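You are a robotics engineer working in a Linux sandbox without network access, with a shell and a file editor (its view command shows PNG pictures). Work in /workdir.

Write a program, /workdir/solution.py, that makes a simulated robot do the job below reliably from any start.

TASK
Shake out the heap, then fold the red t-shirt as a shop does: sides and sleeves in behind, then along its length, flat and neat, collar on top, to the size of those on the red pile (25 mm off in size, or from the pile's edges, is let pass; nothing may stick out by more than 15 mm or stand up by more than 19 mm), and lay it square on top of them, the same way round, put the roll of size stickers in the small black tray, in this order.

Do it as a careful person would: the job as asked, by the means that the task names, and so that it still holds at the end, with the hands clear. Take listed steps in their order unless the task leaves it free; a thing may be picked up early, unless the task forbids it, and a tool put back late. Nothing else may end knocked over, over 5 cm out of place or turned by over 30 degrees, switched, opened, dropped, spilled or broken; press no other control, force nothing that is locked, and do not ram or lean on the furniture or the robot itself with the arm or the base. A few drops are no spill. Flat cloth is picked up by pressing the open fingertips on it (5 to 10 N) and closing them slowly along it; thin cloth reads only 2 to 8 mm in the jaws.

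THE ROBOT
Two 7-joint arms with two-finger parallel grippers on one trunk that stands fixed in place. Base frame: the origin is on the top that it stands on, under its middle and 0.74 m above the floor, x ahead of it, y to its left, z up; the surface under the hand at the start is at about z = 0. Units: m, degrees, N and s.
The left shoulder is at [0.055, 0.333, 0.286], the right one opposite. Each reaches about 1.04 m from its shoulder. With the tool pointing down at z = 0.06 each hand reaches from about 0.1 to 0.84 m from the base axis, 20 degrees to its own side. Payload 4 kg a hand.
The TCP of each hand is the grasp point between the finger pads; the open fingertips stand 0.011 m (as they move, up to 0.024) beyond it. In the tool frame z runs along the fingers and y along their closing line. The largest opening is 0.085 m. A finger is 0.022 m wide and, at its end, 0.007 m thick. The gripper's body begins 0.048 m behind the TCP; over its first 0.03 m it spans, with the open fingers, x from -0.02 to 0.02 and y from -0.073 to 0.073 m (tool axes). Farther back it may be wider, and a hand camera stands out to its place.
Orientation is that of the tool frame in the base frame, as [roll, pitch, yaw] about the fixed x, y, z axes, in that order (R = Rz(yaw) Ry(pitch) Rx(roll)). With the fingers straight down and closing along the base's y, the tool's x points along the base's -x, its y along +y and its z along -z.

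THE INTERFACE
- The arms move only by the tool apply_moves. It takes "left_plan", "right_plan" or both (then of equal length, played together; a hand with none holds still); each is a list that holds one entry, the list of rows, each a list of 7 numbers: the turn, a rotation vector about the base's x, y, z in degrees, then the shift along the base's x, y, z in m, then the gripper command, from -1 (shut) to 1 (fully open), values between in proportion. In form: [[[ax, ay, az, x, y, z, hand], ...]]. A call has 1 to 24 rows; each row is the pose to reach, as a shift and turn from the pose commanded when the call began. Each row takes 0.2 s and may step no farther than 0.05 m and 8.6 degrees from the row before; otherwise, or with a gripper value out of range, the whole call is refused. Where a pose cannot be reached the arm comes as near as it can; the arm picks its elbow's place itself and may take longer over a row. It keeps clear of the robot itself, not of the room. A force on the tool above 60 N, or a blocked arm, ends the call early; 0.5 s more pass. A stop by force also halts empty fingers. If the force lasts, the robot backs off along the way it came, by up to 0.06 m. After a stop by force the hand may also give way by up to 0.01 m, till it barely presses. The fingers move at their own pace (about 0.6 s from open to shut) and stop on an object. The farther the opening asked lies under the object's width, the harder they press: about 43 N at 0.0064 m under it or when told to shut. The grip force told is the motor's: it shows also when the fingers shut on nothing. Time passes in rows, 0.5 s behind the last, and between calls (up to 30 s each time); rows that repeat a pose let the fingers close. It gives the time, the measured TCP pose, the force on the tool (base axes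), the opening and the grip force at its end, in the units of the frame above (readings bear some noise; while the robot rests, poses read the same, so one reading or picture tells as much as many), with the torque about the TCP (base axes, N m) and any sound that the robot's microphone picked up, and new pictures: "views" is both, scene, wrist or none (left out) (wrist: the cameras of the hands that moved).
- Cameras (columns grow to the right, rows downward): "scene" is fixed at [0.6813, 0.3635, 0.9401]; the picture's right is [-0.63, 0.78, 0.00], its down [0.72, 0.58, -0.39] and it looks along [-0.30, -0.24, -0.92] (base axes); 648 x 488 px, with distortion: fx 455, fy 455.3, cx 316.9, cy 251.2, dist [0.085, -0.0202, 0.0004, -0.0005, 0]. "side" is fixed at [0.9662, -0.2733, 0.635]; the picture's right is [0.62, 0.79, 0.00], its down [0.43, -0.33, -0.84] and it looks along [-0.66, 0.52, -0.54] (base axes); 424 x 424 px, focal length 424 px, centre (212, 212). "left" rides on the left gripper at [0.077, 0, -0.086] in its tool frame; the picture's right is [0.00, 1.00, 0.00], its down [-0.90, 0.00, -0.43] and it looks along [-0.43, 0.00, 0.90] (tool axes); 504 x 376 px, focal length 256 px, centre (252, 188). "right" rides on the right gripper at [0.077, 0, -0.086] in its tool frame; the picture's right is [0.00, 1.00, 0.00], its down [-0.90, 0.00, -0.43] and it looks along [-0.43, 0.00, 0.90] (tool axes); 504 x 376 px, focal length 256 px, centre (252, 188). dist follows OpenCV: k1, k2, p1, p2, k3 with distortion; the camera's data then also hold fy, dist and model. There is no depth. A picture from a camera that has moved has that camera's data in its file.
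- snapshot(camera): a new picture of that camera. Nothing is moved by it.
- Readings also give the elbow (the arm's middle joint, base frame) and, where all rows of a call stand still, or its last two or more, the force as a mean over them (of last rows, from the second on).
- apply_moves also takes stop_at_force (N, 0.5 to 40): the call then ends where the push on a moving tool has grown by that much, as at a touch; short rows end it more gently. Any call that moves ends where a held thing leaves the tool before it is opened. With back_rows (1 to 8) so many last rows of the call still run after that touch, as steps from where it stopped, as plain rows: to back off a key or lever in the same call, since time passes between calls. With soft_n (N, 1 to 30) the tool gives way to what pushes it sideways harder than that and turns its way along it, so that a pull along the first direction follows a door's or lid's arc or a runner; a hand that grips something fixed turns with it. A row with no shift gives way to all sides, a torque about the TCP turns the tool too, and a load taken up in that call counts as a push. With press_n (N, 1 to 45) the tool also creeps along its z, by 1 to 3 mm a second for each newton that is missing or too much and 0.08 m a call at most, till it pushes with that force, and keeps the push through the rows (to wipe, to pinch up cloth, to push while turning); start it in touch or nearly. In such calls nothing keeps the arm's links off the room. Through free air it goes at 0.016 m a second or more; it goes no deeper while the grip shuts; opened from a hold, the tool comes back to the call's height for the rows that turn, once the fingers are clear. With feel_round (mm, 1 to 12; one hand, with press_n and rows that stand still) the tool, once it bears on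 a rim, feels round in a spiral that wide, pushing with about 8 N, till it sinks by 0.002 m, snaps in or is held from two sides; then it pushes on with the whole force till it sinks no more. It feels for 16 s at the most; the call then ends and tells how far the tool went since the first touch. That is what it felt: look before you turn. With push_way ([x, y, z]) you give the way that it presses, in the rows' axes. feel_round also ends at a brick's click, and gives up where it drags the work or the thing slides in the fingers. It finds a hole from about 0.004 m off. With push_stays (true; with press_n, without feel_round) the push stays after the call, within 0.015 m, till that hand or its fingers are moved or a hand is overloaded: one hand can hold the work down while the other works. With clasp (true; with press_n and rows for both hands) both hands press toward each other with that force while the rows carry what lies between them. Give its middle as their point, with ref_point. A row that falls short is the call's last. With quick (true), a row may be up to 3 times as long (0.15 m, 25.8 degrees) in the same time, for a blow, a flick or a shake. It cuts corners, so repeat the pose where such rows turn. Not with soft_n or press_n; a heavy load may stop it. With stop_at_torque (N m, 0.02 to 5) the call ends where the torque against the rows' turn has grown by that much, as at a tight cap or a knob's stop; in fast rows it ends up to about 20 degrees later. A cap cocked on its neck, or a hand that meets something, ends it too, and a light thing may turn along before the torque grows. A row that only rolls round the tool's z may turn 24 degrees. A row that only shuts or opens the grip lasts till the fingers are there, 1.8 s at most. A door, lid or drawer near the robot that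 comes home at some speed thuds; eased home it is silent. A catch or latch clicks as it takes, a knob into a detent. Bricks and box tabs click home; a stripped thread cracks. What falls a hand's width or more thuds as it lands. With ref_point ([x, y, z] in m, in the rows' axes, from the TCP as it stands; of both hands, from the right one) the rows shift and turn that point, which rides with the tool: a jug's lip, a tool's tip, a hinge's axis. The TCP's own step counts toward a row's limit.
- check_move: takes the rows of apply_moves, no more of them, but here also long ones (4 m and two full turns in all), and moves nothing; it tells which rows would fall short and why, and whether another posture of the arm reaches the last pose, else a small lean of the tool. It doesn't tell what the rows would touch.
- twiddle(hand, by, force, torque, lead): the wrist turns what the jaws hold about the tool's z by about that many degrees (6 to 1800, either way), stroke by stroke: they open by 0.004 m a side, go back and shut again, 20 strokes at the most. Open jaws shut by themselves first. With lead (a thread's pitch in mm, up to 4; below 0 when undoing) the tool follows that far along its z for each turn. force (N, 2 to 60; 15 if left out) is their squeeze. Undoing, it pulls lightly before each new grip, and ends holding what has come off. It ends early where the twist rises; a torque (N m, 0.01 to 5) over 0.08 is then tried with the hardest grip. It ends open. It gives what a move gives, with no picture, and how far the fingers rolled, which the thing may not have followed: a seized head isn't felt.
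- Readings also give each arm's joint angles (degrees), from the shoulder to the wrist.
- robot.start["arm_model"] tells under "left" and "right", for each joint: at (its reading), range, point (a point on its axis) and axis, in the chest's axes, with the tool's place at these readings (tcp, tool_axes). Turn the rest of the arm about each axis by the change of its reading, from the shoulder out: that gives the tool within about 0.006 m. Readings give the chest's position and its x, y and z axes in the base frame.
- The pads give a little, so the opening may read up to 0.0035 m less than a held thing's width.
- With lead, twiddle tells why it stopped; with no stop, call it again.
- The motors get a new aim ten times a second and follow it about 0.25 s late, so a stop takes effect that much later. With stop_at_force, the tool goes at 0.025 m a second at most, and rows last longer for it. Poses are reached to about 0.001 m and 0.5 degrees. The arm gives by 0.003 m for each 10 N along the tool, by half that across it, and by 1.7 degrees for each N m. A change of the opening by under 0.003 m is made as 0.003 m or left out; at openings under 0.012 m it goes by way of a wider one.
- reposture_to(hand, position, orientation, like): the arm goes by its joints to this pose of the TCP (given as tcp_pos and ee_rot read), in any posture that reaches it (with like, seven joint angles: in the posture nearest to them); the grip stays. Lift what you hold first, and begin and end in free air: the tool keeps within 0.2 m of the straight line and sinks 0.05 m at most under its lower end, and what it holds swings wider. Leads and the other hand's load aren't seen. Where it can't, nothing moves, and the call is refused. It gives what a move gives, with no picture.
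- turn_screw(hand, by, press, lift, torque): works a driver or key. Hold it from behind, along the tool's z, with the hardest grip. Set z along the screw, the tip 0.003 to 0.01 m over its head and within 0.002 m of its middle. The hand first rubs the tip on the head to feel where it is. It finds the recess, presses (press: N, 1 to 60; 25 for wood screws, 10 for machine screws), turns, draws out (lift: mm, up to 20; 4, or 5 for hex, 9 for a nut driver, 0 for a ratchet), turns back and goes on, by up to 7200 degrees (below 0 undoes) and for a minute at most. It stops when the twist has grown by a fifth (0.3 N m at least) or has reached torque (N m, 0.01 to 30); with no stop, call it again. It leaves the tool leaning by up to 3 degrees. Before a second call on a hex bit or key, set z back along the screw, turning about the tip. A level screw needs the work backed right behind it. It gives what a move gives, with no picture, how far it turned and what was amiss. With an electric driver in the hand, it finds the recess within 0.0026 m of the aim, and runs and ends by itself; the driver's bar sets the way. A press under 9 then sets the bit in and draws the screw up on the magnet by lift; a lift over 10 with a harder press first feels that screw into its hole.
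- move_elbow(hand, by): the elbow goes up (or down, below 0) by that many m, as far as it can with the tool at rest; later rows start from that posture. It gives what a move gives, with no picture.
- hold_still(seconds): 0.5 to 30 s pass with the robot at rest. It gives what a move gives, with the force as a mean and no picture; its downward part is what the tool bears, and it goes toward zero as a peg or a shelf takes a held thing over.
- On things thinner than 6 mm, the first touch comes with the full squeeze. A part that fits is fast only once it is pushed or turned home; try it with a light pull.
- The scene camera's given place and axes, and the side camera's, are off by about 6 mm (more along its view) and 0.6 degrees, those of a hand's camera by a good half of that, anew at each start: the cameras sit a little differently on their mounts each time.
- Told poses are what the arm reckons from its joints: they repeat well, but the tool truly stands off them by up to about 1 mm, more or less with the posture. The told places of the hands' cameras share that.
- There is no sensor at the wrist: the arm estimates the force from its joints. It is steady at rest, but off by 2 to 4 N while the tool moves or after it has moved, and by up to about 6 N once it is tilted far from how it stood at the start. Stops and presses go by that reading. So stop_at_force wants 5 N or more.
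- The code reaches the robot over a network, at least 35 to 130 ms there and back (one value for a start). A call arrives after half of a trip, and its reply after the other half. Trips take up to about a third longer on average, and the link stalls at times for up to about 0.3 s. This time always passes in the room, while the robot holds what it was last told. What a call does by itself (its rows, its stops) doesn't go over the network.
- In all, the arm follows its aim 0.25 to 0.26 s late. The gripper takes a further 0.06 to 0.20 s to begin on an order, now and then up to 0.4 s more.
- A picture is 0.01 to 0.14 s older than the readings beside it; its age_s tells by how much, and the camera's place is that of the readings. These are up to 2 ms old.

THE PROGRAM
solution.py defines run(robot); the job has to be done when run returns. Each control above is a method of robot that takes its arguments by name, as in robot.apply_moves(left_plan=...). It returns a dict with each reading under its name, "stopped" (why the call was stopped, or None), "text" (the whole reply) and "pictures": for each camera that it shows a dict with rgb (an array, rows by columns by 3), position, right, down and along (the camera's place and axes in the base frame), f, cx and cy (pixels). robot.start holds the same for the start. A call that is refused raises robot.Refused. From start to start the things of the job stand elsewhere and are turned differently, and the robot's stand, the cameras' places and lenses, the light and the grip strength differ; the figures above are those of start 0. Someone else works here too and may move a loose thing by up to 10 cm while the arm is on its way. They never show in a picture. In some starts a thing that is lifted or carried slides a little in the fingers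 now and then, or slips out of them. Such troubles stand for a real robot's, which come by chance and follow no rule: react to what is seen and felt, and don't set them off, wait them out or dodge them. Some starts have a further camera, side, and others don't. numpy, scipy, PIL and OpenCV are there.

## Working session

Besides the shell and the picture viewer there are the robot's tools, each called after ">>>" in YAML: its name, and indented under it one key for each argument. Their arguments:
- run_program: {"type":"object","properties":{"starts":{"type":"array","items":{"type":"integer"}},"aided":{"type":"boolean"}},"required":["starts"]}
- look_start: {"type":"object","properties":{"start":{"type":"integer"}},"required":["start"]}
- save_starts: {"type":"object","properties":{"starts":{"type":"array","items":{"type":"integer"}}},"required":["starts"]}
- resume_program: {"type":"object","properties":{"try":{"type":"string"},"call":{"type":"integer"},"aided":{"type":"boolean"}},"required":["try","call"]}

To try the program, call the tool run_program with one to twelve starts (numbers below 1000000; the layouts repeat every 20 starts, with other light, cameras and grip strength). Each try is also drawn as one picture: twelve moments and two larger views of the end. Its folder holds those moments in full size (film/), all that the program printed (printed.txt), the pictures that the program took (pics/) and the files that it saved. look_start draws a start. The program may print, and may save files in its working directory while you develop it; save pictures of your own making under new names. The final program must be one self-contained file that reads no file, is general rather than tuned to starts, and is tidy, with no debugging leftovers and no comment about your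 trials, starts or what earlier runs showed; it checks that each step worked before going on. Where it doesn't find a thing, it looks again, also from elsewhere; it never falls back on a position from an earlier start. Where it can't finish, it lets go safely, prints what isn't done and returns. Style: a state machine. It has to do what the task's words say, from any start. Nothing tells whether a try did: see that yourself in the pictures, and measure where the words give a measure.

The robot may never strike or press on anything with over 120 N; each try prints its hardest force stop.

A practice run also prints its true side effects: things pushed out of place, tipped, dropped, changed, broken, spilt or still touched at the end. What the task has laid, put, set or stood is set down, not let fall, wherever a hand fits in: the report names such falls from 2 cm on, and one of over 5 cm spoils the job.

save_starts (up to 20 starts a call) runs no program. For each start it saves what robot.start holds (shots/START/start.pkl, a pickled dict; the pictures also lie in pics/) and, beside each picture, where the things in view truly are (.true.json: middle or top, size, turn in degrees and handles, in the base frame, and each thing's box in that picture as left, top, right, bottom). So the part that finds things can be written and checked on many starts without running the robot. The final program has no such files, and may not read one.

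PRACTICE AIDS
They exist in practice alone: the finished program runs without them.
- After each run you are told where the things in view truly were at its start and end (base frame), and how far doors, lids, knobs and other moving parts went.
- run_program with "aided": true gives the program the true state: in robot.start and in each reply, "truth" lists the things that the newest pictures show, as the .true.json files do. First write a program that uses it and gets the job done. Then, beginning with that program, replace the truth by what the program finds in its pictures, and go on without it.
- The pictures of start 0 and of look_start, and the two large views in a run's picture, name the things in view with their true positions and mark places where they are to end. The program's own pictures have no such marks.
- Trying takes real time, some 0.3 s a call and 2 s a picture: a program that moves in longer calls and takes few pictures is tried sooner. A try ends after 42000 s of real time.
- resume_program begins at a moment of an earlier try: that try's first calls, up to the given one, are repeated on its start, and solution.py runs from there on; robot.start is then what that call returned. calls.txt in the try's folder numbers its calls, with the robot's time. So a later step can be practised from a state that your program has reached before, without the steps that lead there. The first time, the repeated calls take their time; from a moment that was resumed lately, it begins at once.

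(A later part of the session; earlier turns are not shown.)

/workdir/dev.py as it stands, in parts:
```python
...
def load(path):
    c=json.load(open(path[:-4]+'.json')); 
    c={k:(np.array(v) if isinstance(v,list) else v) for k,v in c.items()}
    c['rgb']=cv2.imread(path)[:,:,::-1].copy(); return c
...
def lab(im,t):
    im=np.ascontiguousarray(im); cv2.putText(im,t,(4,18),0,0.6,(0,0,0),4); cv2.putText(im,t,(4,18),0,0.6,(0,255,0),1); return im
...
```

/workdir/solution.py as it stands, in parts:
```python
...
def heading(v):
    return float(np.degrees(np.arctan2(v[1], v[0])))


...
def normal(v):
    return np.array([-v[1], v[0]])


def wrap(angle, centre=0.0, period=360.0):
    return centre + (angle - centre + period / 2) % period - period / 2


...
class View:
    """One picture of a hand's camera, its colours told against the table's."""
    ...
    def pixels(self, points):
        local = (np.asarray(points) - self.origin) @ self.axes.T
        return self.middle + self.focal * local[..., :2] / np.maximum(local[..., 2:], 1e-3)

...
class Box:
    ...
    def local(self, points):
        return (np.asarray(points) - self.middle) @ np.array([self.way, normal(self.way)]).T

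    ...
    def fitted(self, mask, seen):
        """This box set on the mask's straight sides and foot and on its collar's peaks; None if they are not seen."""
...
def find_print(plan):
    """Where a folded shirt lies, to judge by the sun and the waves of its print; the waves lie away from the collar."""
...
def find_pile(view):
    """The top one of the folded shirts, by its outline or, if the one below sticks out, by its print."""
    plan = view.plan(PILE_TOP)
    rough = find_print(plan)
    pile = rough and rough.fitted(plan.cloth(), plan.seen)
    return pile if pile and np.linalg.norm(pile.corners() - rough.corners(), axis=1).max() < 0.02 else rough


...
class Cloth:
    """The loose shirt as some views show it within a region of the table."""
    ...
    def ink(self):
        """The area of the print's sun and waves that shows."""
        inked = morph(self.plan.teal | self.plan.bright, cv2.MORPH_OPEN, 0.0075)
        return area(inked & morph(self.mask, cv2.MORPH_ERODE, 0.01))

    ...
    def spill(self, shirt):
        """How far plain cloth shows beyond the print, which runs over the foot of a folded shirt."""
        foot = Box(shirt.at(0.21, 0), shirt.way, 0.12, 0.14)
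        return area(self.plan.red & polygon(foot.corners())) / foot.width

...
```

```bash
cd /workdir; sed -n 1180,1470p solution.py; cat runs/017_start80/printed.txt
```

```text
        across = CUFF_TOP[1] - over - 0.025
        place = self.frame.at(np.interp(across, [SEAM[1], CUFF_TOP[1]], [SEAM[0], CUFF_TOP[0]]) + 0.04, -across)
        yaw, lean = stance('right', above(place, 0.003), heading(self.frame.way))
        self.move({'right': to(above(place, 0.2), yaw, 0.03, lean)}, FAST)
        self.pinch({'right': (above(place, 0.003), yaw, lean, 0.03)})
        pull = (over + 0.025) * normal(self.frame.way)
        self.move({'right': [to(above(place + 0.4 * pull, 0.03)), to(above(place + pull, 0.016))]}, 0.15)
        self.let_go(['right'])

    def take_far_side(self, cloth, way, cuff):
        """Look at the far corners of hem and cuff from close by and pinch them. Gives the tip of the cuff."""
        inward = normal(way)
        corner = cloth.tip(way - inward, self.frame.at(HEM[0], -HEM[1]), 0.07)
        tip = cloth.tip(-inward - 0.3 * way, cuff, 0.18)
        if corner is None or tip is None:
            raise Trouble('the far corners are not seen')
        aim = {'left': (corner - 0.02 * way, heading(inward), 90), 'right': (tip, heading(way), None)}
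        aim = {h: (p, *stance(h, above(p, 0.003), closing, usual)) for h, (p, closing, usual) in aim.items()}
        views = self.look(**{h: to(above(p, 0.15), yaw, WIDE, lean) for h, (p, yaw, lean) in aim.items()})
        left, right = (Cloth([view], self.bench()) for view in views)
        side = Box(corner - 0.05 * way, way, 0.1, 0.0)
        edge, tip = side.edge(left.mask, left.seen, 1, -1, 0.03), right.tip(-inward - 0.3 * way, tip, 0.04)
        if tip is None or len(edge) < 8:
            raise Trouble('the far corners have moved')
        self.take_edges(left=Bite(side.at(0.032, -np.median(edge[-8:, 1])), inward, 0.032, 10, (0.002, 0.002), 90))
        for deeper in (0.0, 0.008):
            self.pinch({'right': (above(tip + 0.003 * way + (CUFF_GRIP + deeper) * inward, 0.003), *aim['right'][1:], 0.03)})
            if self.holds('right'):
                return tip
            self.let_go(['right'])
        self.let_go({'left': -inward})
        raise Trouble('the cuff cannot be pinched')

    def fold_far(self):
        """Fold the far side and its sleeve over onto the back, and smooth the cuff down."""
        cloth, half = self.see_shirt(), self.half_width()
        shape = np.vstack([trace(NECK[:3], 1), trace(NECK + [SEAM, CUFF_TOP, CUFF_LOW, ARMPIT, HEM, (HEM[0], 0.0)], -1)])
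        frame, miss = cloth.fit(shape, self.frame, 0.06, 10)
        edge = Box(frame.at(0.36, 0), frame.way, 0.7, 2 * half).edge(cloth.mask, cloth.seen, 1, 1, 0.09)
        if miss > 0.012 or len(edge) < 10:
            raise Trouble('the shirt does not lie flat', 'start_over')
        slope, offset = np.polyfit(edge[:, 0] + 0.36, edge[:, 1], 1)
        strip = Box(frame.at(0, offset - half), along(heading(frame.way) + np.degrees(slope)), 0, 0)
        self.frame, inward = frame, normal(strip.way)
        cuff = frame.at(CUFF_TOP[0], -CUFF_TOP[1])
        over = cuff[0] - self.table_edge
        if over > 0.004:
            if cloth.tip(-inward)[0] > self.table_edge - 0.015:
                self.pull_sleeve_in(over)
                cloth = self.see_shirt()
        tip = self.take_far_side(cloth, strip.way, cuff)
        flat = {'left': self.arms.tip('left')[:2], 'right': (cuff if over > 0.004 else tip) + CUFF_GRIP * inward}
        stations = [{} for _ in ARCH]
        for hand, line, taken_up in (('left', half - 0.013, 0.004), ('right', half, 0.05 + 0.01 * (over > 0.004))):
            down, across = strip.local(flat[hand])
            flap = -line - across - taken_up
            for station, (share, up) in zip(stations, ARCH):
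                station[hand] = to(above(strip.at(down, share * flap - line), 0.018 + up * flap))
        self.lift(stations, 0.2)
        cuff = self.arms.tip('right')[:2]
        self.let_go({h: inward for h in HANDS})
        self.move({'right': [to(above(cuff + on * inward, z), gap=0.016, rows=2)
                             for on, z in ((-0.04, 0.06), (-0.04, 0.019), (0.015, 0.019), (0.03, 0.07))]}, 0.15)
        self.frame = strip
        return 'fold_length'

    # ---- folding along the length

    def fold_length(self):
        """Lift the collar end by the shoulders and turn it over onto the hem."""
        cloth = self.see_shirt(0.0)
        strip = Box(self.frame.at(HEM[0] / 2, 0), self.frame.way, HEM[0], 2 * self.half_width()).fitted(cloth.mask, cloth.seen)
        if strip is None:
            raise Trouble('the folded sides are not seen')
        top = strip.edge(cloth.mask, cloth.seen, 0, -1, 0.06)
        near, far = (strip.edge(cloth.mask, cloth.seen, 1, sign, span=0.9) for sign in (1, -1))
        if abs(strip.width - self.pile.width) > 0.04 or abs(strip.length - HEM[0]) > 0.05:
            raise Trouble('the sides are not folded in to the width of the pile', 'start_over')
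        self.strip_width = strip.width
        neck = strip.at(-strip.length / 2, (near[1:5, 1].mean() - far[1:5, 1].mean()) / 2)
        hem = self.hem = strip.at(strip.length / 2, (near[-4:, 1].max() - far[-4:, 1].max()) / 2)
        frame, slant = Box(neck, unit(hem - neck), 0, 0), strip.way - normal(strip.way)
        corner = cloth.tip(slant)
        half = (near[1:5, 1].mean() + far[1:5, 1].mean()) / 2
        bites = {}
        for hand, least in (('left', 0.0032), ('right', 0.0026)):
            side = strip.local(neck)[1] - SIDE[hand] * (half - 0.024)
            shoulder = strip.at(-np.interp(side, top[:, 0], top[:, 1]), side)
            room = self.pile.distance([shoulder]) - KNUCKLE
            # A tilt takes room, and far to the right the wrists would meet.
            tilt = np.clip(min(100 * (neck[1] + 0.26), 1000 * (room - 0.014)), 0, 5)
            bites[hand] = Bite(shoulder, frame.way, 0.038, tilt, (least, 0.002), None, APART[hand], np.clip(room, 0.0, 0.016))
        self.take_edges(**bites)
        slack = {'left': [0.0, -0.001], 'right': [0.004, -0.007]}
        held_at = {h: frame.local(self.arms.tip(h)[:2]) - slack[h] for h in HANDS}
        fold = self.pile.length + 0.028
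        drag = min(frame.at(2 * fold, 0)[1] - 0.26, frame.at(fold, 0)[1] - self.pile_side() - 0.03)

        def station(crease, share, z):
            """The hands at a share of the collar end's length from the crease: -1 as it lay, 1 turned over."""
            apart = np.clip(0.33 - share / 1.5, 0, 1)
            return {h: to(above(crease.at(share * (fold - held_at[h][0]), held_at[h][1]), z), lean=apart * APART[h]) for h in HANDS}

        def carry(stations, back=None, **options):
            if not self.carry(stations, 0.2, **options):
                holding = [h for h in HANDS if self.holds(h)]
                self.move({h: back[h] for h in holding if back}, 0.2)
                self.let_go(HANDS)
                raise Trouble('the collar end has slipped from the fingers', 'draw_back')

        crease = Box(frame.at(fold - drag, 0), frame.way, 0, 0)
        begin, end = (station(Box(frame.at(fold - moved, 0), frame.way, 0, 0), -1, PILE_TOP + 0.07) for moved in (0, drag + 0.015))
        carry([begin, end])
        over = [station(crease, share, z) for share, z in ((-0.75, 0.13), (0.0, 0.17), (0.4, 0.14))]
        carry(over + [{h: to() for h in HANDS}], end, views='wrist')
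        moved = Cloth(self.views(['left']), self.bench(), 0.008).tip(slant, corner - drag * frame.way, 0.07)
        self.hem_corner = moved
        if moved is not None:
            hem = hem + moved - corner
            way = unit(hem - frame.at(-drag, 0))
            crease = Box(hem - (HEM[0] - fold) * way, way, 0, 0)
        carry([station(crease, 0.7, 0.09), station(crease, 1.0, 0.018)], end)
        self.let_go({h: crease.way for h in HANDS}, 0.03)
        self.packet = Box(crease.at(fold / 2 - 0.008, 0), -crease.way, fold - 0.025, strip.width)
        return 'stack'

    def draw_back(self):
        """Tow the shirt by its hem back to where it lay with its sides folded in."""
        way = self.frame.way
        self.stand_aside('right')
        view, = self.look(left=[self.lifted('left'), peer('left', self.hem - 0.25 * way, 0.55, 180)])
        cloth = Cloth([view], self.bench())
        if len(cloth.rim) == 0:
            raise Trouble('the hem is not seen')
        end = cloth.rim[(cloth.rim - cloth.tip(way)) @ way > -0.07]
        across = end @ normal(way)
        middle = end[np.argmin(np.abs(across - (across.min() + across.max()) / 2))]
        self.take_edges(left=Bite(middle, -way, 0.036, 4, (0.002, 0.002)))
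        home = self.hem + self.arms.tip('left')[:2] - middle
        self.move({'left': [self.lifted('left', 0.02), to(above(home, 0.02)), to(above(home, 0.01))]}, 0.15)
        self.let_go({'left': way})
        return 'fold_length'

    # ---- onto the pile

    def see_packet(self):
        """Measure the folded shirt on the table with the left camera, and the pile anew with the right one."""
        self.move({'right': to([0.33, self.pile_side(), 0.22])}, FAST)   # out from under the left arm
        shift = np.array([0.0, -0.05]) * (self.setbacks['stack'] % 3)
        left, right = self.look(left=[self.lifted('left'), peer('left', self.packet.middle + shift, 0.55, 180)], hide_pile=False,
                                right=[to([0.35, self.pile.middle[1], 0.35]), peer('right', self.pile.middle + shift, 0.585, -270)])
        right.hide([above(c, z) for c in self.packet.corners() for z in (0, PILE_TOP)])
        pile = find_pile(right)
        if pile is None or np.linalg.norm(pile.middle - self.pile.middle) > 0.18:
            raise Trouble('the pile is not seen')
        if np.linalg.norm(pile.corners() - self.pile.corners(), axis=1).max() > 0.012:
            self.pile = pile
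            self.overhang = Cloth([right], GRID_Y < self.pile_side() + 0.15, PILE_TOP).strays(pile)
        cloth = Cloth([self.without_pile(left)], self.bench(), 0.01)
        rough = find_print(cloth.plan)
        if rough is None or cloth.ink() < 0.8 * PRINT_AREA:
            raise Trouble('the front of the folded shirt does not lie flat on top', 'start_over')
        packet = self.packet.fitted(cloth.mask, cloth.seen) or rough.fitted(cloth.mask, cloth.seen)
        if packet is None:
            raise Trouble('the outline of the folded shirt is not seen')
        if max(abs(packet.length - self.pile.length), abs(packet.width - self.pile.width), cloth.strays(packet)) > 0.033:
            raise Trouble('the folded shirt is not neat or not of the right size', 'start_over')
        self.packet = packet
        return cloth

    def take_packet(self, cloth):
        """Pinch both halves at either side, a little behind the hem. The more they are offset, the deeper the fingers reach."""
        packet = self.packet
        down = max(2 * packet.length - HEM[0] + 0.05, 0.062) - packet.length / 2
        edges = {h: packet.edge(cloth.mask, cloth.seen, 1, SIDE[h]) for h in HANDS}
        halves = {h: np.interp(down + np.linspace(0, 0.03, 4), *edge.T).max() for h, edge in edges.items()}
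        wider = sum(halves.values()) - self.strip_width - 0.014
        hidden = 0.0 if self.hem_corner is None else halves['left'] - packet.local(self.hem_corner)[1] - 0.008
        tilt = np.interp(packet.at(down, -halves['right'])[1], [0.24, 0.32], [13, 6])   # far to the left, the wrists would meet
        bites = {}
        for hand, deeper, usual, lean in (('left', max(wider, hidden), 90, (0.0, 0.0)), ('right', wider, -270, (0.0, 8.0))):
            depth = 0.039 + np.clip(deeper, 0.0, 0.024)
            bites[hand] = Bite(packet.at(down, SIDE[hand] * halves[hand]), -SIDE[hand] * normal(packet.way), depth,
                               tilt * 0.055 / (depth + 0.016), (0.0058, 0.0054), usual, lean)
        self.take_edges(**bites)

    def stack(self):
        """Lift the folded shirt by its sides near the collar, all layers together, and draw it onto the pile from the far side."""
        cloth = self.see_packet()
        self.take_packet(cloth)
        packet, pile, half = self.packet, self.pile, self.packet.length / 2
        held = {h: packet.local(self.arms.tip(h)[:2]) + [0, SIDE[h] * 0.013] for h in HANDS}
        states = {h: self.arms.state(h) for h in HANDS}
        down = np.mean([held[h][0] for h in HANDS])
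        hang, turn = half - down, wrap(heading(pile.way) - heading(packet.way), 90)

        def station(middle, z, share):
            """The hands with the line between them at middle, turned by a share of the whole turn."""
            frame, ways = Box(middle, along(heading(packet.way) + share * turn), 0, 0), {}
            for hand in HANDS:
                p, lean = frame.at(held[hand][0] - down, held[hand][1]), states[hand][4:6]
                lean = np.linalg.norm(lean) * along(heading(lean) + share * turn)
                lean[0] = min(lean[0], np.degrees((p[0] - 0.235) / WRIST_TO_TIP) + 30 * (1 - share))
                ways[hand] = to(above(p, z), min(states[hand][3] + share * turn, 280), lean=lean)
            return ways

        begin, end = packet.at(down, 0), pile.at(down - 0.003, 0.003)
        start, top = begin + hang * packet.way, PILE_TOP + hang + 0.035
        first = pile.at(half + 0.035, 0.008)
        self.lift([station(begin + 0.04 * packet.way, 0.06, 0), station(start, hang + 0.02, 0)], 0.24)
        self.carry_on([station(start, top, 0)] + [station(start + u * (first - start), top, u) for u in np.linspace(0.2, 1, 5)], 0.2)
        self.carry([station(first, top - 0.045, 1), station(end + 0.085 * pile.way, PILE_TOP + 0.075, 1),
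                    station(end + 0.025 * pile.way, PILE_TOP + 0.028, 1), station(end, PILE_TOP + 0.016, 1)], 0.2)
        if self.arms.tip('right')[2] > PILE_TOP + 0.06:
            raise Trouble('the cloth has slipped from the fingers', 'start_over')
        self.let_go({h: SIDE[h] * normal(pile.way) for h in HANDS}, 0.04)
        self.stacked = True
        return 'inspect'

    def inspect(self):
        """See that the shirt lies square on the pile, with its print showing."""
        self.move({h: self.lifted(h, 0.25) for h in HANDS}, FAST)
        self.stand_aside('left')
        view, = self.look(right=peer('right', self.pile.middle, 0.585, -270), hide_pile=False)
        cloth = Cloth([view], GRID_X > 0.125, PILE_TOP + 0.02)
        shirt = find_print(cloth.plan)
        square = shirt and shirt.way @ self.pile.way > 0.97 and np.abs(self.pile.local(shirt.middle)).max() < 0.045
        flat = square and cloth.ink() > 0.8 * PRINT_AREA and cloth.spill(shirt) < 0.011
        if not flat or cloth.strays(self.pile) > max(0.031, self.overhang + 0.01):
            raise Trouble('the shirt does not lie square on the pile', 'take_off')
        del self.undone['shirt']
        self.stand_aside('right')
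        return 'return_tray'

    def take_off(self):
        """Take the shirt from the pile again."""
        place = self.pile.at(-0.04, 0.0)
        yaw, lean = stance('right', above(place, PILE_TOP), heading(self.pile.way) + 90)
        self.move({'right': to(above(place, 0.2), yaw, 0.05, lean)}, FAST)
        self.pinch({'right': (above(place, PILE_TOP + 0.025), yaw, lean, 0.05)}, force=6)
        if not self.holds('right'):
            self.let_go(['right'])
            raise Trouble('the shirt cannot be pinched')
        self.stacked = False
        self.move({'right': [self.lifted('right'), self.raised('right', 0.55)]})
        return 'start_over'

    # ---- ending

    def give_up(self):
        """Lay down what is held, and put the tray back if its place is free."""
        if self.pile is None or self.basket is None or self.table_edge is None:
            return 'done'
        if self.keep_one_hold():
            self.lay_down(self.holder())
        if self.tray_home is None:
            return 'leave'
        view, = self.look(left=peer('left', self.tray_home.middle, 0.5, 180))
        covered = Cloth([view], self.bench()).mask & polygon(self.tray_home.corners(0.03))
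        return 'leave' if covered.any() else 'return_tray'

    def leave(self):
        self.move({h: self.lifted(h, 0.25) for h in HANDS}, FAST)
        return 'done'

    def after(self, state, trouble):
        """The state to go on with when this one has not worked."""
        print(f'Setback in {state}: {trouble}.')
        self.setbacks[state] += 1
        following = getattr(trouble, 'state', None) or state
        if state in WAY_OUT:
            return following if self.setbacks[state] < 4 else WAY_OUT[state]
        if self.setbacks[state] % 3 == 0 and following not in AFRESH:
            following = 'start_over'
        late = self.arms.reply['clock'] > LAST_START and following in AFRESH
        return 'give_up' if late or sum(self.setbacks.values()) > 20 else following


def run(robot):
    job, state = Job(robot), 'survey'
    while state != 'done':
        try:
            state = getattr(job, state)()
        except (Trouble, robot.Refused) as trouble:
            state = job.after(state, trouble)
    print('Not done: ' + '; '.join(job.undone.values()) + '.' if job.undone else 'Done.')
Done.
```

```bash
cd /workdir; cat > vis7.py <<'EOF'
"""measure the final stacks of a run made with the tidy build"""
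import sys,glob,warnings,importlib.util; warnings.simplefilter('ignore')
import numpy as np, cv2
from dev import load, lab
spec=importlib.util.spec_from_file_location('P','/workdir/solution.py'); P=importlib.util.module_from_spec(spec); spec.loader.exec_module(P)
run=int(sys.argv[1])
S=sorted(int(d.split('start')[1]) for d in glob.glob(f'/workdir/runs/{run:03d}_start*'))
def ortho(pic,box,z,px=0.001,m=0.05):
    v=P.View(pic,0.085)
    d,a=np.meshgrid(np.arange(-box.length/2-m,box.length/2+m,px)[:460],np.arange(-box.width/2-m,box.width/2+m,px)[:385],indexing='ij')
    pts=box.middle+d[...,None]*box.way+a[...,None]*P.normal(box.way)
    at=v.pixels(np.dstack([pts,np.full(d.shape,z)])).astype(np.float32)
    im=cv2.remap(np.ascontiguousarray(np.asarray(pic['rgb'])[...,::-1]),at[...,0],at[...,1],cv2.INTER_CUBIC)
    im=np.clip(im.astype(np.float32)*150/np.percentile(im[...,2],70),0,255).astype(np.uint8)
    for g,c in ((0,(0,255,0)),(0.025,(255,128,0))):
        cv2.rectangle(im,(int((m-g)/px),int((m-g)/px)),(int((m+box.width+g)/px),int((m+box.length+g)/px)),c,1)
    return cv2.copyMakeBorder(im,0,460-im.shape[0],0,385-im.shape[1],cv2.BORDER_CONSTANT)
T=[]
for s in S:
    R=sorted(glob.glob(f'/workdir/runs/{run:03d}_start{s}/pics/*_right.png'))
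    box=P.find_pile(P.View(load(R[2]),0.085)); pic=load(R[-1])
    c=P.Cloth([P.View(pic,0.085)],P.GRID_X>0.125,0.059); sh=P.find_print(c.plan); f=box.fitted(c.mask,c.seen)
    loc=box.local(c.rim)
    print(s,'pile %.3fx%.3f'%(box.length,box.width),'stack','%.3fx%.3f'%(f.length,f.width) if f else None,
      'beyond collar/foot/sides mm',np.round(1000*np.array([-loc[:,0].min()-box.length/2,loc[:,0].max()-box.length/2,-loc[:,1].min()-box.width/2,loc[:,1].max()-box.width/2])),
      'print off mm',np.round(1000*box.local(sh.middle)),'turn %.1f'%P.wrap(P.heading(sh.way)-P.heading(box.way)),'ink %.4f spill %.4f'%(c.ink(),c.spill(sh)))
    T.append(lab(ortho(pic,box,0.059),str(s)))
T+=[T[0]*0]*(-len(T)%4)
cv2.imwrite('/workdir/tmp/a.png',np.vstack([np.hstack(T[i:i+4]) for i in range(0,len(T),4)]))
EOF
python vis7.py 17; cmp solution.py tmp/solution_017.py && echo same
```

```text
80 pile 0.349x0.272 stack 0.351x0.274 beyond collar/foot/sides mm [-3.  5.  4.  2.] print off mm [-0. 24.] turn 2.4 ink 0.0185 spill 0.0000
81 pile 0.348x0.273 stack 0.346x0.273 beyond collar/foot/sides mm [ 7.  1. -3.  6.] print off mm [-4. 23.] turn 4.5 ink 0.0212 spill 0.0000
82 pile 0.351x0.275 stack 0.345x0.276 beyond collar/foot/sides mm [ 3. -1. 11. -4.] print off mm [-7. 12.] turn -0.7 ink 0.0200 spill 0.0000
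84 pile 0.351x0.275 stack 0.353x0.281 beyond collar/foot/sides mm [1. 5. 9. 2.] print off mm [-7.  7.] turn 2.6 ink 0.0193 spill 0.0000
85 pile 0.344x0.272 stack 0.340x0.266 beyond collar/foot/sides mm [-3. -1. -2.  5.] print off mm [-8. 19.] turn 4.1 ink 0.0194 spill 0.0000
87 pile 0.350x0.272 stack 0.344x0.274 beyond collar/foot/sides mm [ 0. -0.  3.  3.] print off mm [-11.  17.] turn -0.8 ink 0.0207 spill 0.0000
88 pile 0.351x0.275 stack 0.351x0.277 beyond collar/foot/sides mm [ 7. -2. -4.  8.] print off mm [-14.  24.] turn -1.0 ink 0.0202 spill 0.0000
92 pile 0.346x0.270 stack 0.336x0.268 beyond collar/foot/sides mm [-4. -3. -3.  5.] print off mm [-8. 25.] turn 1.8 ink 0.0190 spill 0.0000
93 pile 0.343x0.268 stack 0.335x0.273 beyond collar/foot/sides mm [-4. -2. -1. 12.] print off mm [-6. 28.] turn 1.8 ink 0.0189 spill 0.0000
95 pile 0.351x0.274 stack 0.347x0.277 beyond collar/foot/sides mm [ 5. -3.  1.  9.] print off mm [-12.  18.] turn 5.6 ink 0.0193 spill 0.0000
97 pile 0.346x0.269 stack 0.341x0.266 beyond collar/foot/sides mm [ 7. -9. -2.  4.] print off mm [-17.  17.] turn 0.0 ink 0.0202 spill 0.0000
99 pile 0.349x0.273 stack 0.345x0.274 beyond collar/foot/sides mm [-1.  2.  7.  0.] print off mm [-7.  6.] turn -1.7 ink 0.0204 spill 0.0000
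same
```

View /workdir/tmp/a.png

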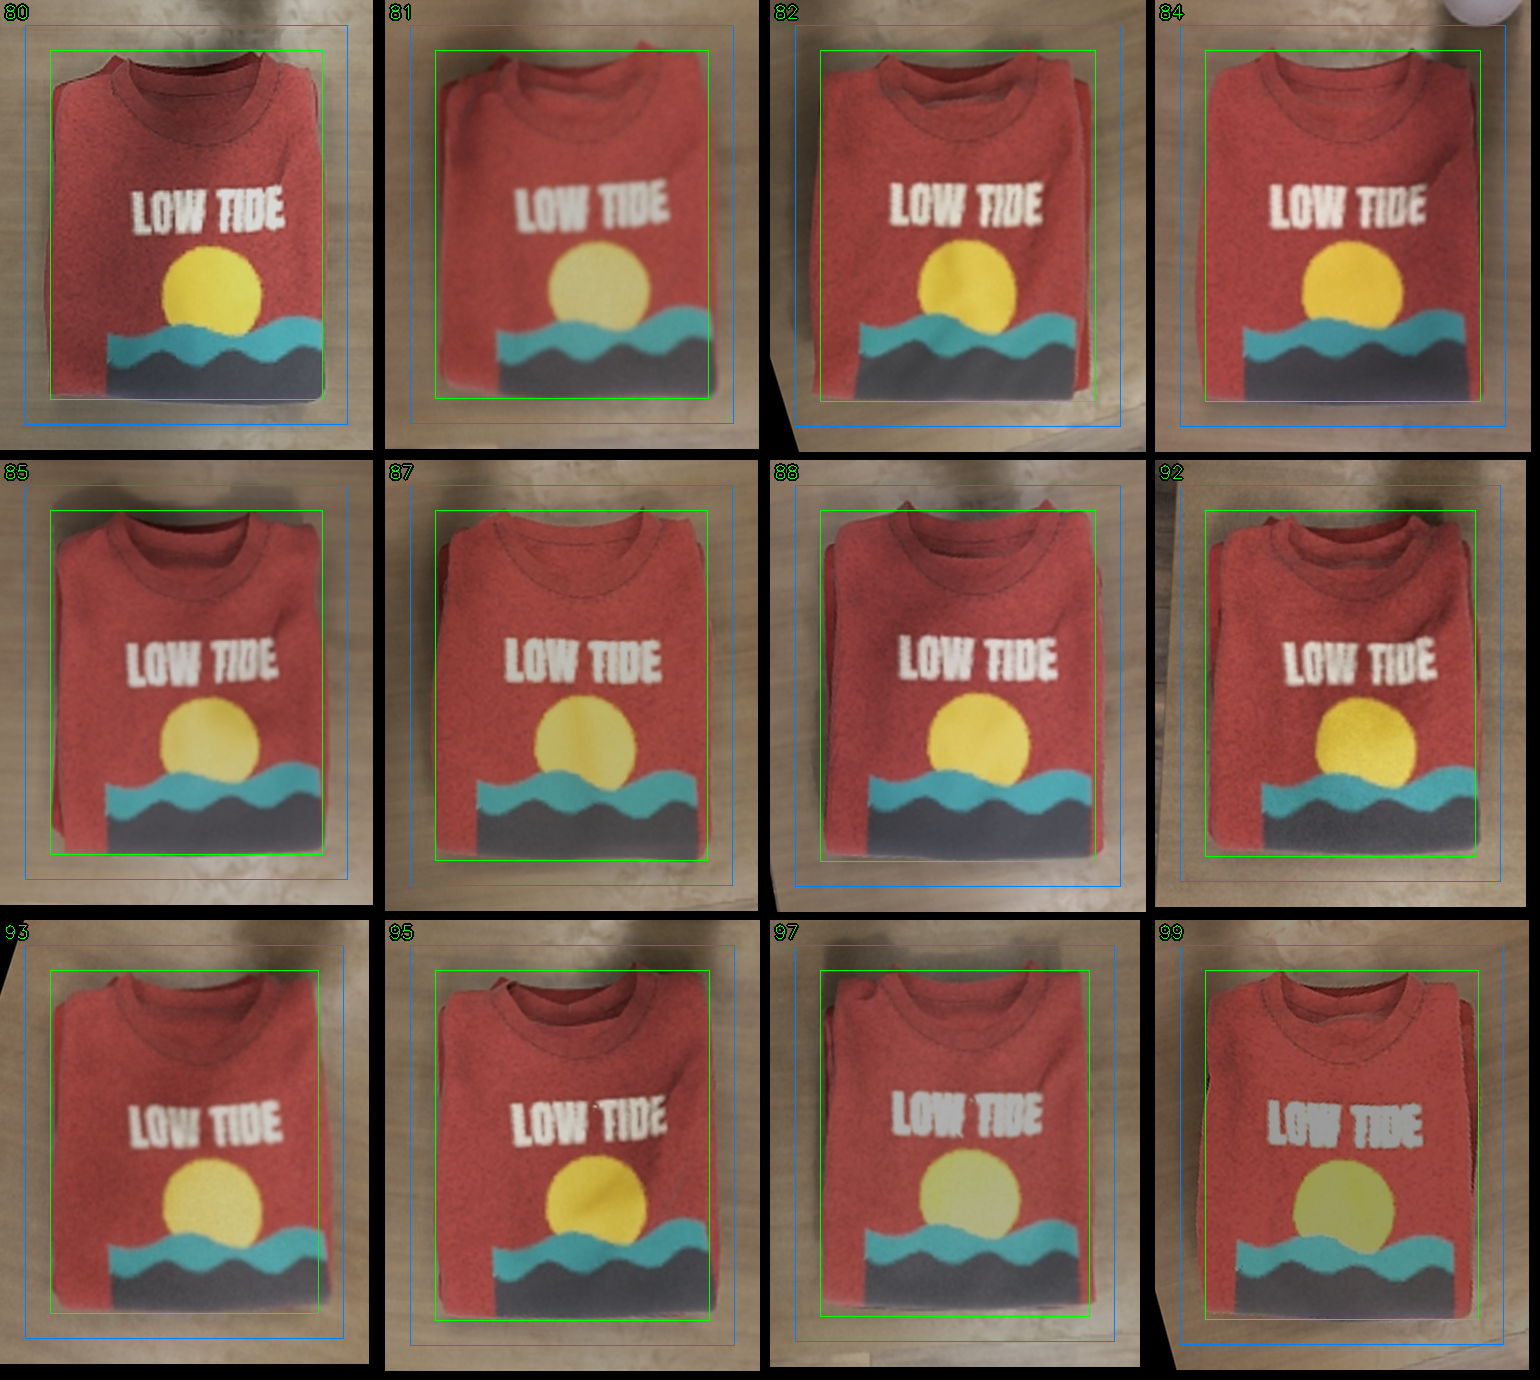

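```bash
cd /workdir; ls runs/017_start80/film runs/017_start81/film; python - <<'EOF'
import glob,cv2,numpy as np
from dev import lab
S=[80,81,82,84,85,87,88,92,93,95,97,99]
T=[]
for s in S:
    f=sorted(glob.glob(f'runs/017_start{s}/pics/*_left.png'))[-1]
    T.append(lab(cv2.resize(cv2.imread(f),None,fx=0.75,fy=0.75),str(s)))
cv2.imwrite('tmp/a.png',np.vstack([np.hstack(T[i:i+4]) for i in range(0,12,4)]))
T=[]
for s in S:
    im=cv2.imread(f'runs/017_start{s}/film.png'); T.append(lab(cv2.resize(im[600:1000,:1280],(800,250)),str(s)))
cv2.imwrite('tmp/b.png',np.vstack([np.hstack(T[i:i+2]) for i in range(0,12,2)]))
EOF
grep -l top_z runs/*/log.txt | tail -40; ls runs | tr '\n' ' '
```

```text
runs/017_start80/film:
00_0s.png
01_23s.png
02_41s.png
03_59s.png
04_80s.png
05_97s.png
06_134s.png
07_164s.png
08_201s.png
09_241s.png
10_286s.png
11_330s.png

runs/017_start81/film:
00_0s.png
01_24s.png
02_48s.png
03_65s.png
04_86s.png
05_107s.png
06_138s.png
07_164s.png
08_196s.png
09_234s.png
10_286s.png
11_323s.png
runs/005_start0/log.txt
runs/005_start1/log.txt
runs/005_start11/log.txt
runs/005_start12/log.txt
runs/005_start14/log.txt
runs/005_start15/log.txt
runs/005_start18/log.txt
runs/005_start3/log.txt
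runs/005_start4/log.txt
runs/005_start5/log.txt
runs/005_start6/log.txt
runs/005_start9/log.txt
002_start0 003_start0 003_start16 003_start3 003_start8 004_start0 004_start10 004_start13 004_start16 004_start3 004_start6 004_start8 005_start0 005_start1 005_start11 005_start12 005_start14 005_start15 005_start18 005_start3 005_start4 005_start5 005_start6 005_start9 006_start0 006_start1 006_start11 006_start12 006_start14 006_start15 006_start18 006_start3 006_start4 006_start5 006_start6 006_start9 007_start0 007_start1 007_start11 007_start12 007_start14 007_start15 007_start18 007_start3 007_start4 007_start5 007_start6 007_start9 008_start0 008_start1 008_start11 008_start12 008_start14 008_start15 008_start18 008_start3 008_start4 008_start5 008_start6 008_start9 009_start0 010_start1 011_start0 011_start1 011_start11 011_start12 011_start14 011_start15 011_start18 011_start3 011_start4 011_start5 011_start6 011_start9 012_start10 012_start13 012_start15 012_start16 012_start17 012_start18 012_start19 012_start2 012_start4 012_start5 012_start6 012_start7 014_start21 014_start23 014_start24 014_start25 014_start26 014_start29 014_start31 014_start32 014_start33 014_start34 014_start35 014_start38 015_start40 015_start41 015_start42 015_start45 015_start47 015_start48 015_start49 015_start50 015_start54 015_start56 015_start57 015_start59 016_start43 016_start44 016_start46 016_start51 016_start52 016_start53 016_start55 016_start58 016_start62 016_start68 016_start76 016_start79 017_start80 017_start81 017_start82 017_start84 017_start85 017_start87 017_start88 017_start92 017_start93 017_start95 017_start97 017_start99 
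```

View /workdir/tmp/a.png

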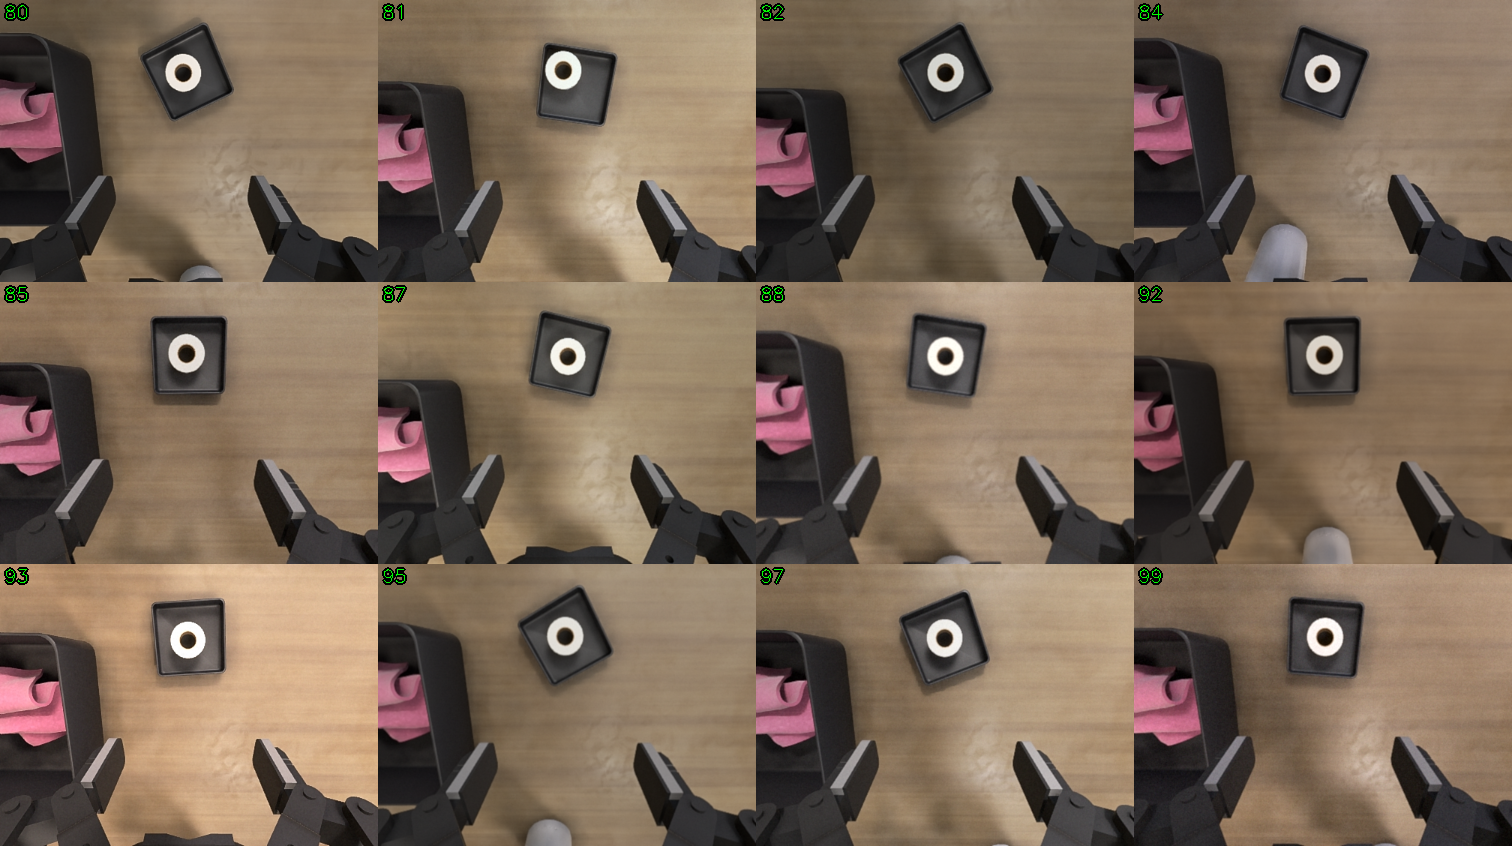

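View /workdir/tmp/b.png

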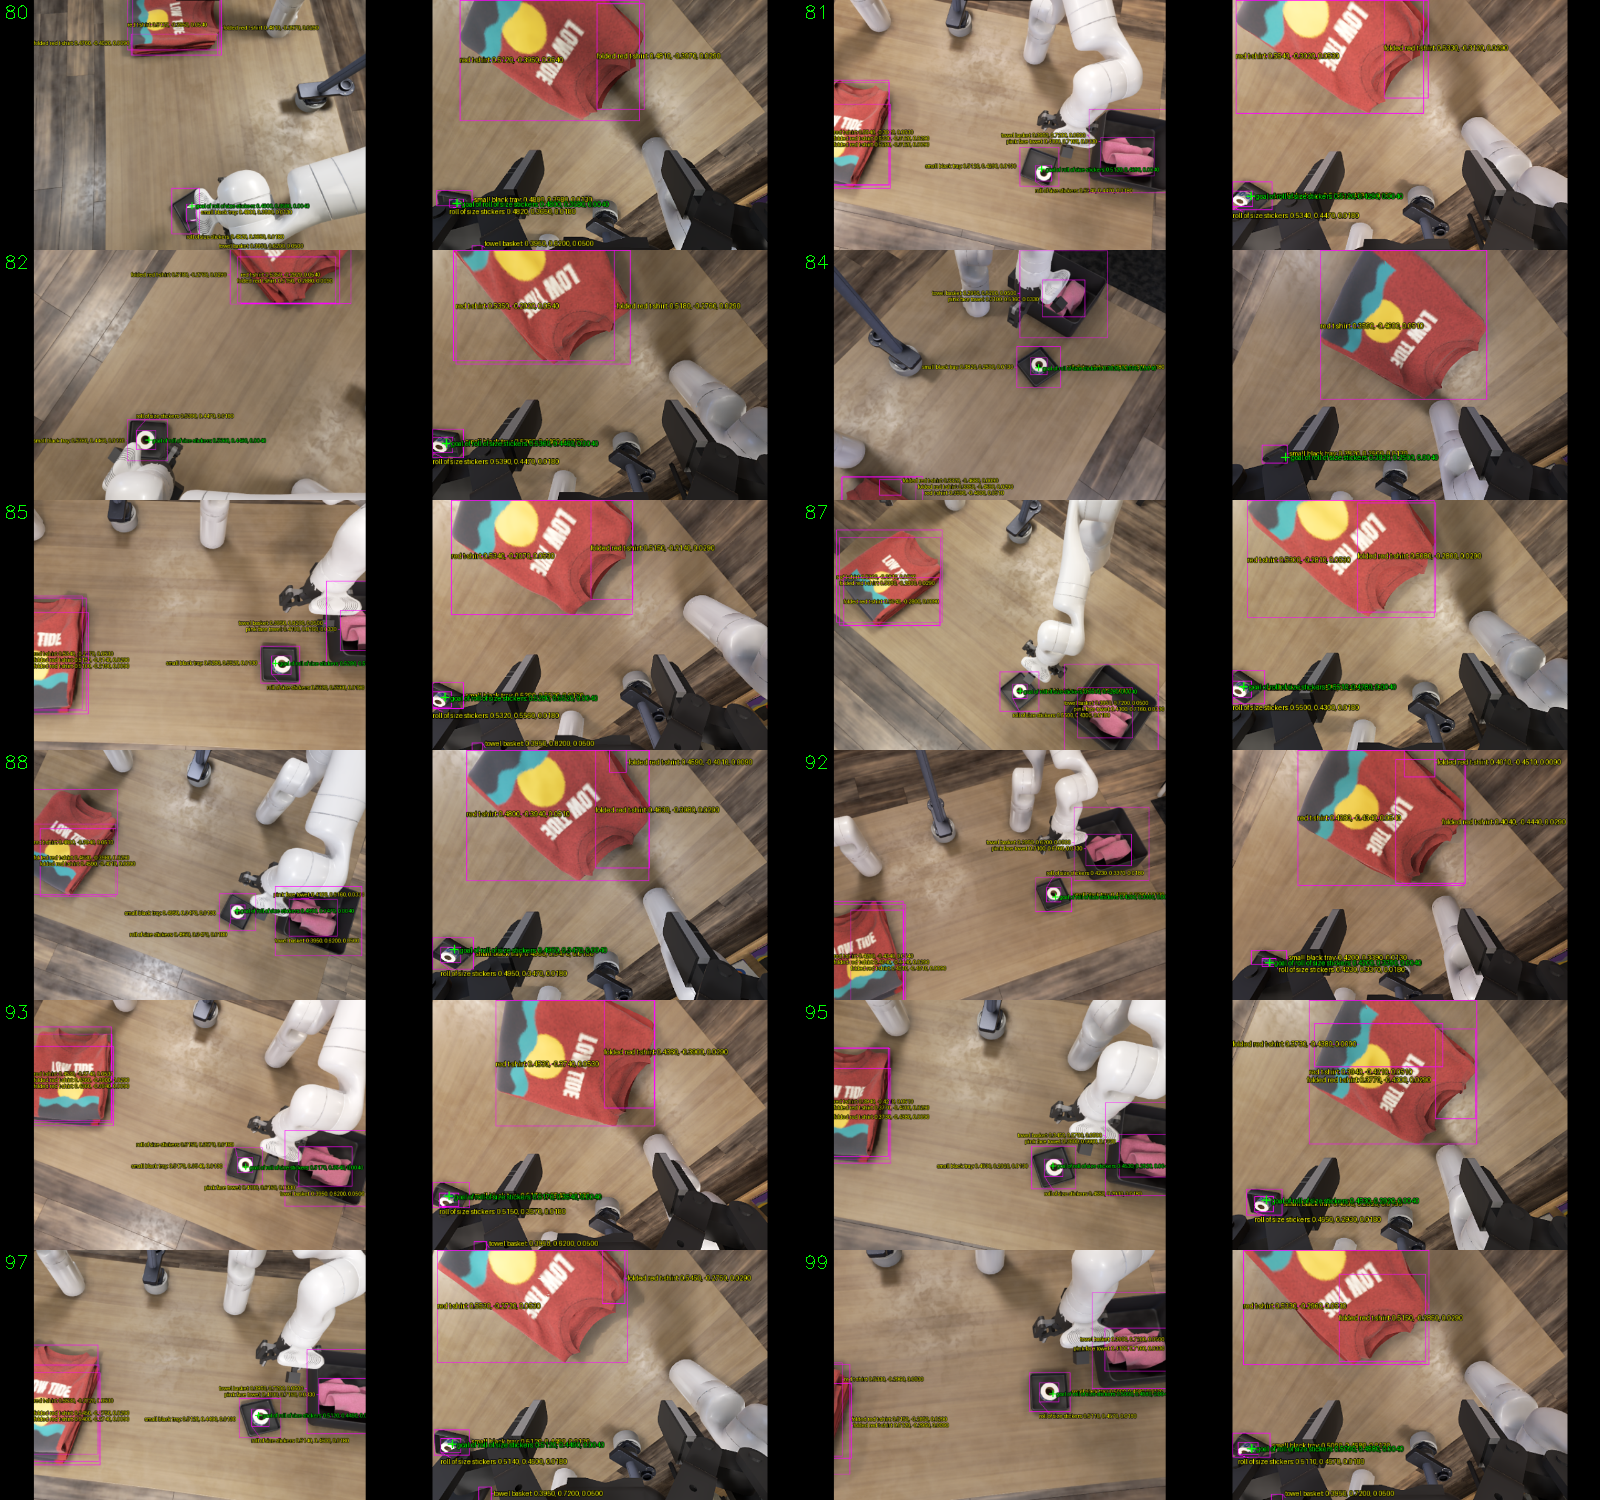

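```bash
cd /workdir; for d in runs/014_start21 runs/014_start23; do grep -n -i "stacked" $d/log.txt | cut -c1-1500; done; ls runs/014_start21 | head -30; tail -5 runs/017_start80/calls.txt | cut -c1-300; python - <<'EOF'
import json,glob
f=sorted(glob.glob('/workdir/shots/0/pics/*right.true.json'))[0]
for t in json.load(open(f)) if isinstance(json.load(open(f)),list) else json.load(open(f)).items(): print(str(t)[:900])
EOF
ls -la --time-style=full-iso runs/017_start*/film.png | awk '{print $7,$9}'; cat runs/017_start80/pics/133_right.json
```

```text
calls.txt
film
film.png
log.txt
pics
printed.txt
solution.py
states.txt
114 323.6 s apply_moves
115 324.5 s apply_moves
116 327.1 s apply_moves
117 328.5 s apply_moves
118 330.0 s apply_moves
('time_s', 0.0)
('things', [{'name': 'red t-shirt', 'centre': [0.494, -0.005, 0.041], 'corners': [[0.559, 0.08, 0.058], [0.394, 0.059, 0.008], [0.419, -0.134, 0.009], [0.597, -0.076, 0.009]], 'top_z': 0.131, 'own_corners': [[0.399, -0.018, 0.009], [0.502, 0.017, 0.001], [0.408, -0.112, 0.008], [0.419, 0.059, 0.001]], 'lies_open': 0.12, 'neck': [0.6, -0.039, 0.004], 'box': [191, 132, 335, 275]}, {'name': 'roll of size stickers', 'centre': [0.647, 0.333, 0.014], 'size': [0.052, 0.052, 0.028], 'yaw': 79.0, 'tilt': 0, 'foot_top_z': [0.0, 0.028], 'box': [419, 245, 455, 274]}, {'name': 'band tray', 'top': [0.481, 0.351, 0.004], 'size': [0.104, 0.104], 'yaw': 115.0}, {'name': 'small black tray', 'centre': [0.481, 0.351, 0.013], 'size': [0.11, 0.11, 0.025], 'yaw': 115.0, 'tilt': 0, 'foot_top_z': [0.0, 0.025], 'box': [437, 143, 504, 222]}, {'name': 'pink face towel', 'centre': [0.41, 0.616, 0.033], 'corners': [[
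00:00:00.000000000 runs/017_start80/film.png
00:00:00.000000000 runs/017_start81/film.png
00:00:00.000000000 runs/017_start82/film.png
00:00:00.000000000 runs/017_start84/film.png
00:00:00.000000000 runs/017_start85/film.png
00:00:00.000000000 runs/017_start87/film.png
00:00:00.000000000 runs/017_start88/film.png
00:00:00.000000000 runs/017_start92/film.png
00:00:00.000000000 runs/017_start93/film.png
00:00:00.000000000 runs/017_start95/film.png
00:00:00.000000000 runs/017_start97/film.png
00:00:00.000000000 runs/017_start99/film.png
{"position": [0.4647, -0.3977, 0.5854], "right": [-0.9995, -0.0055, -0.0327], "down": [-0.0128, 0.9735, 0.2283], "along": [0.0305, 0.2286, -0.9731], "f": 256.4, "cx": 252.0, "cy": 188.0, "age_s": 0.04}
```

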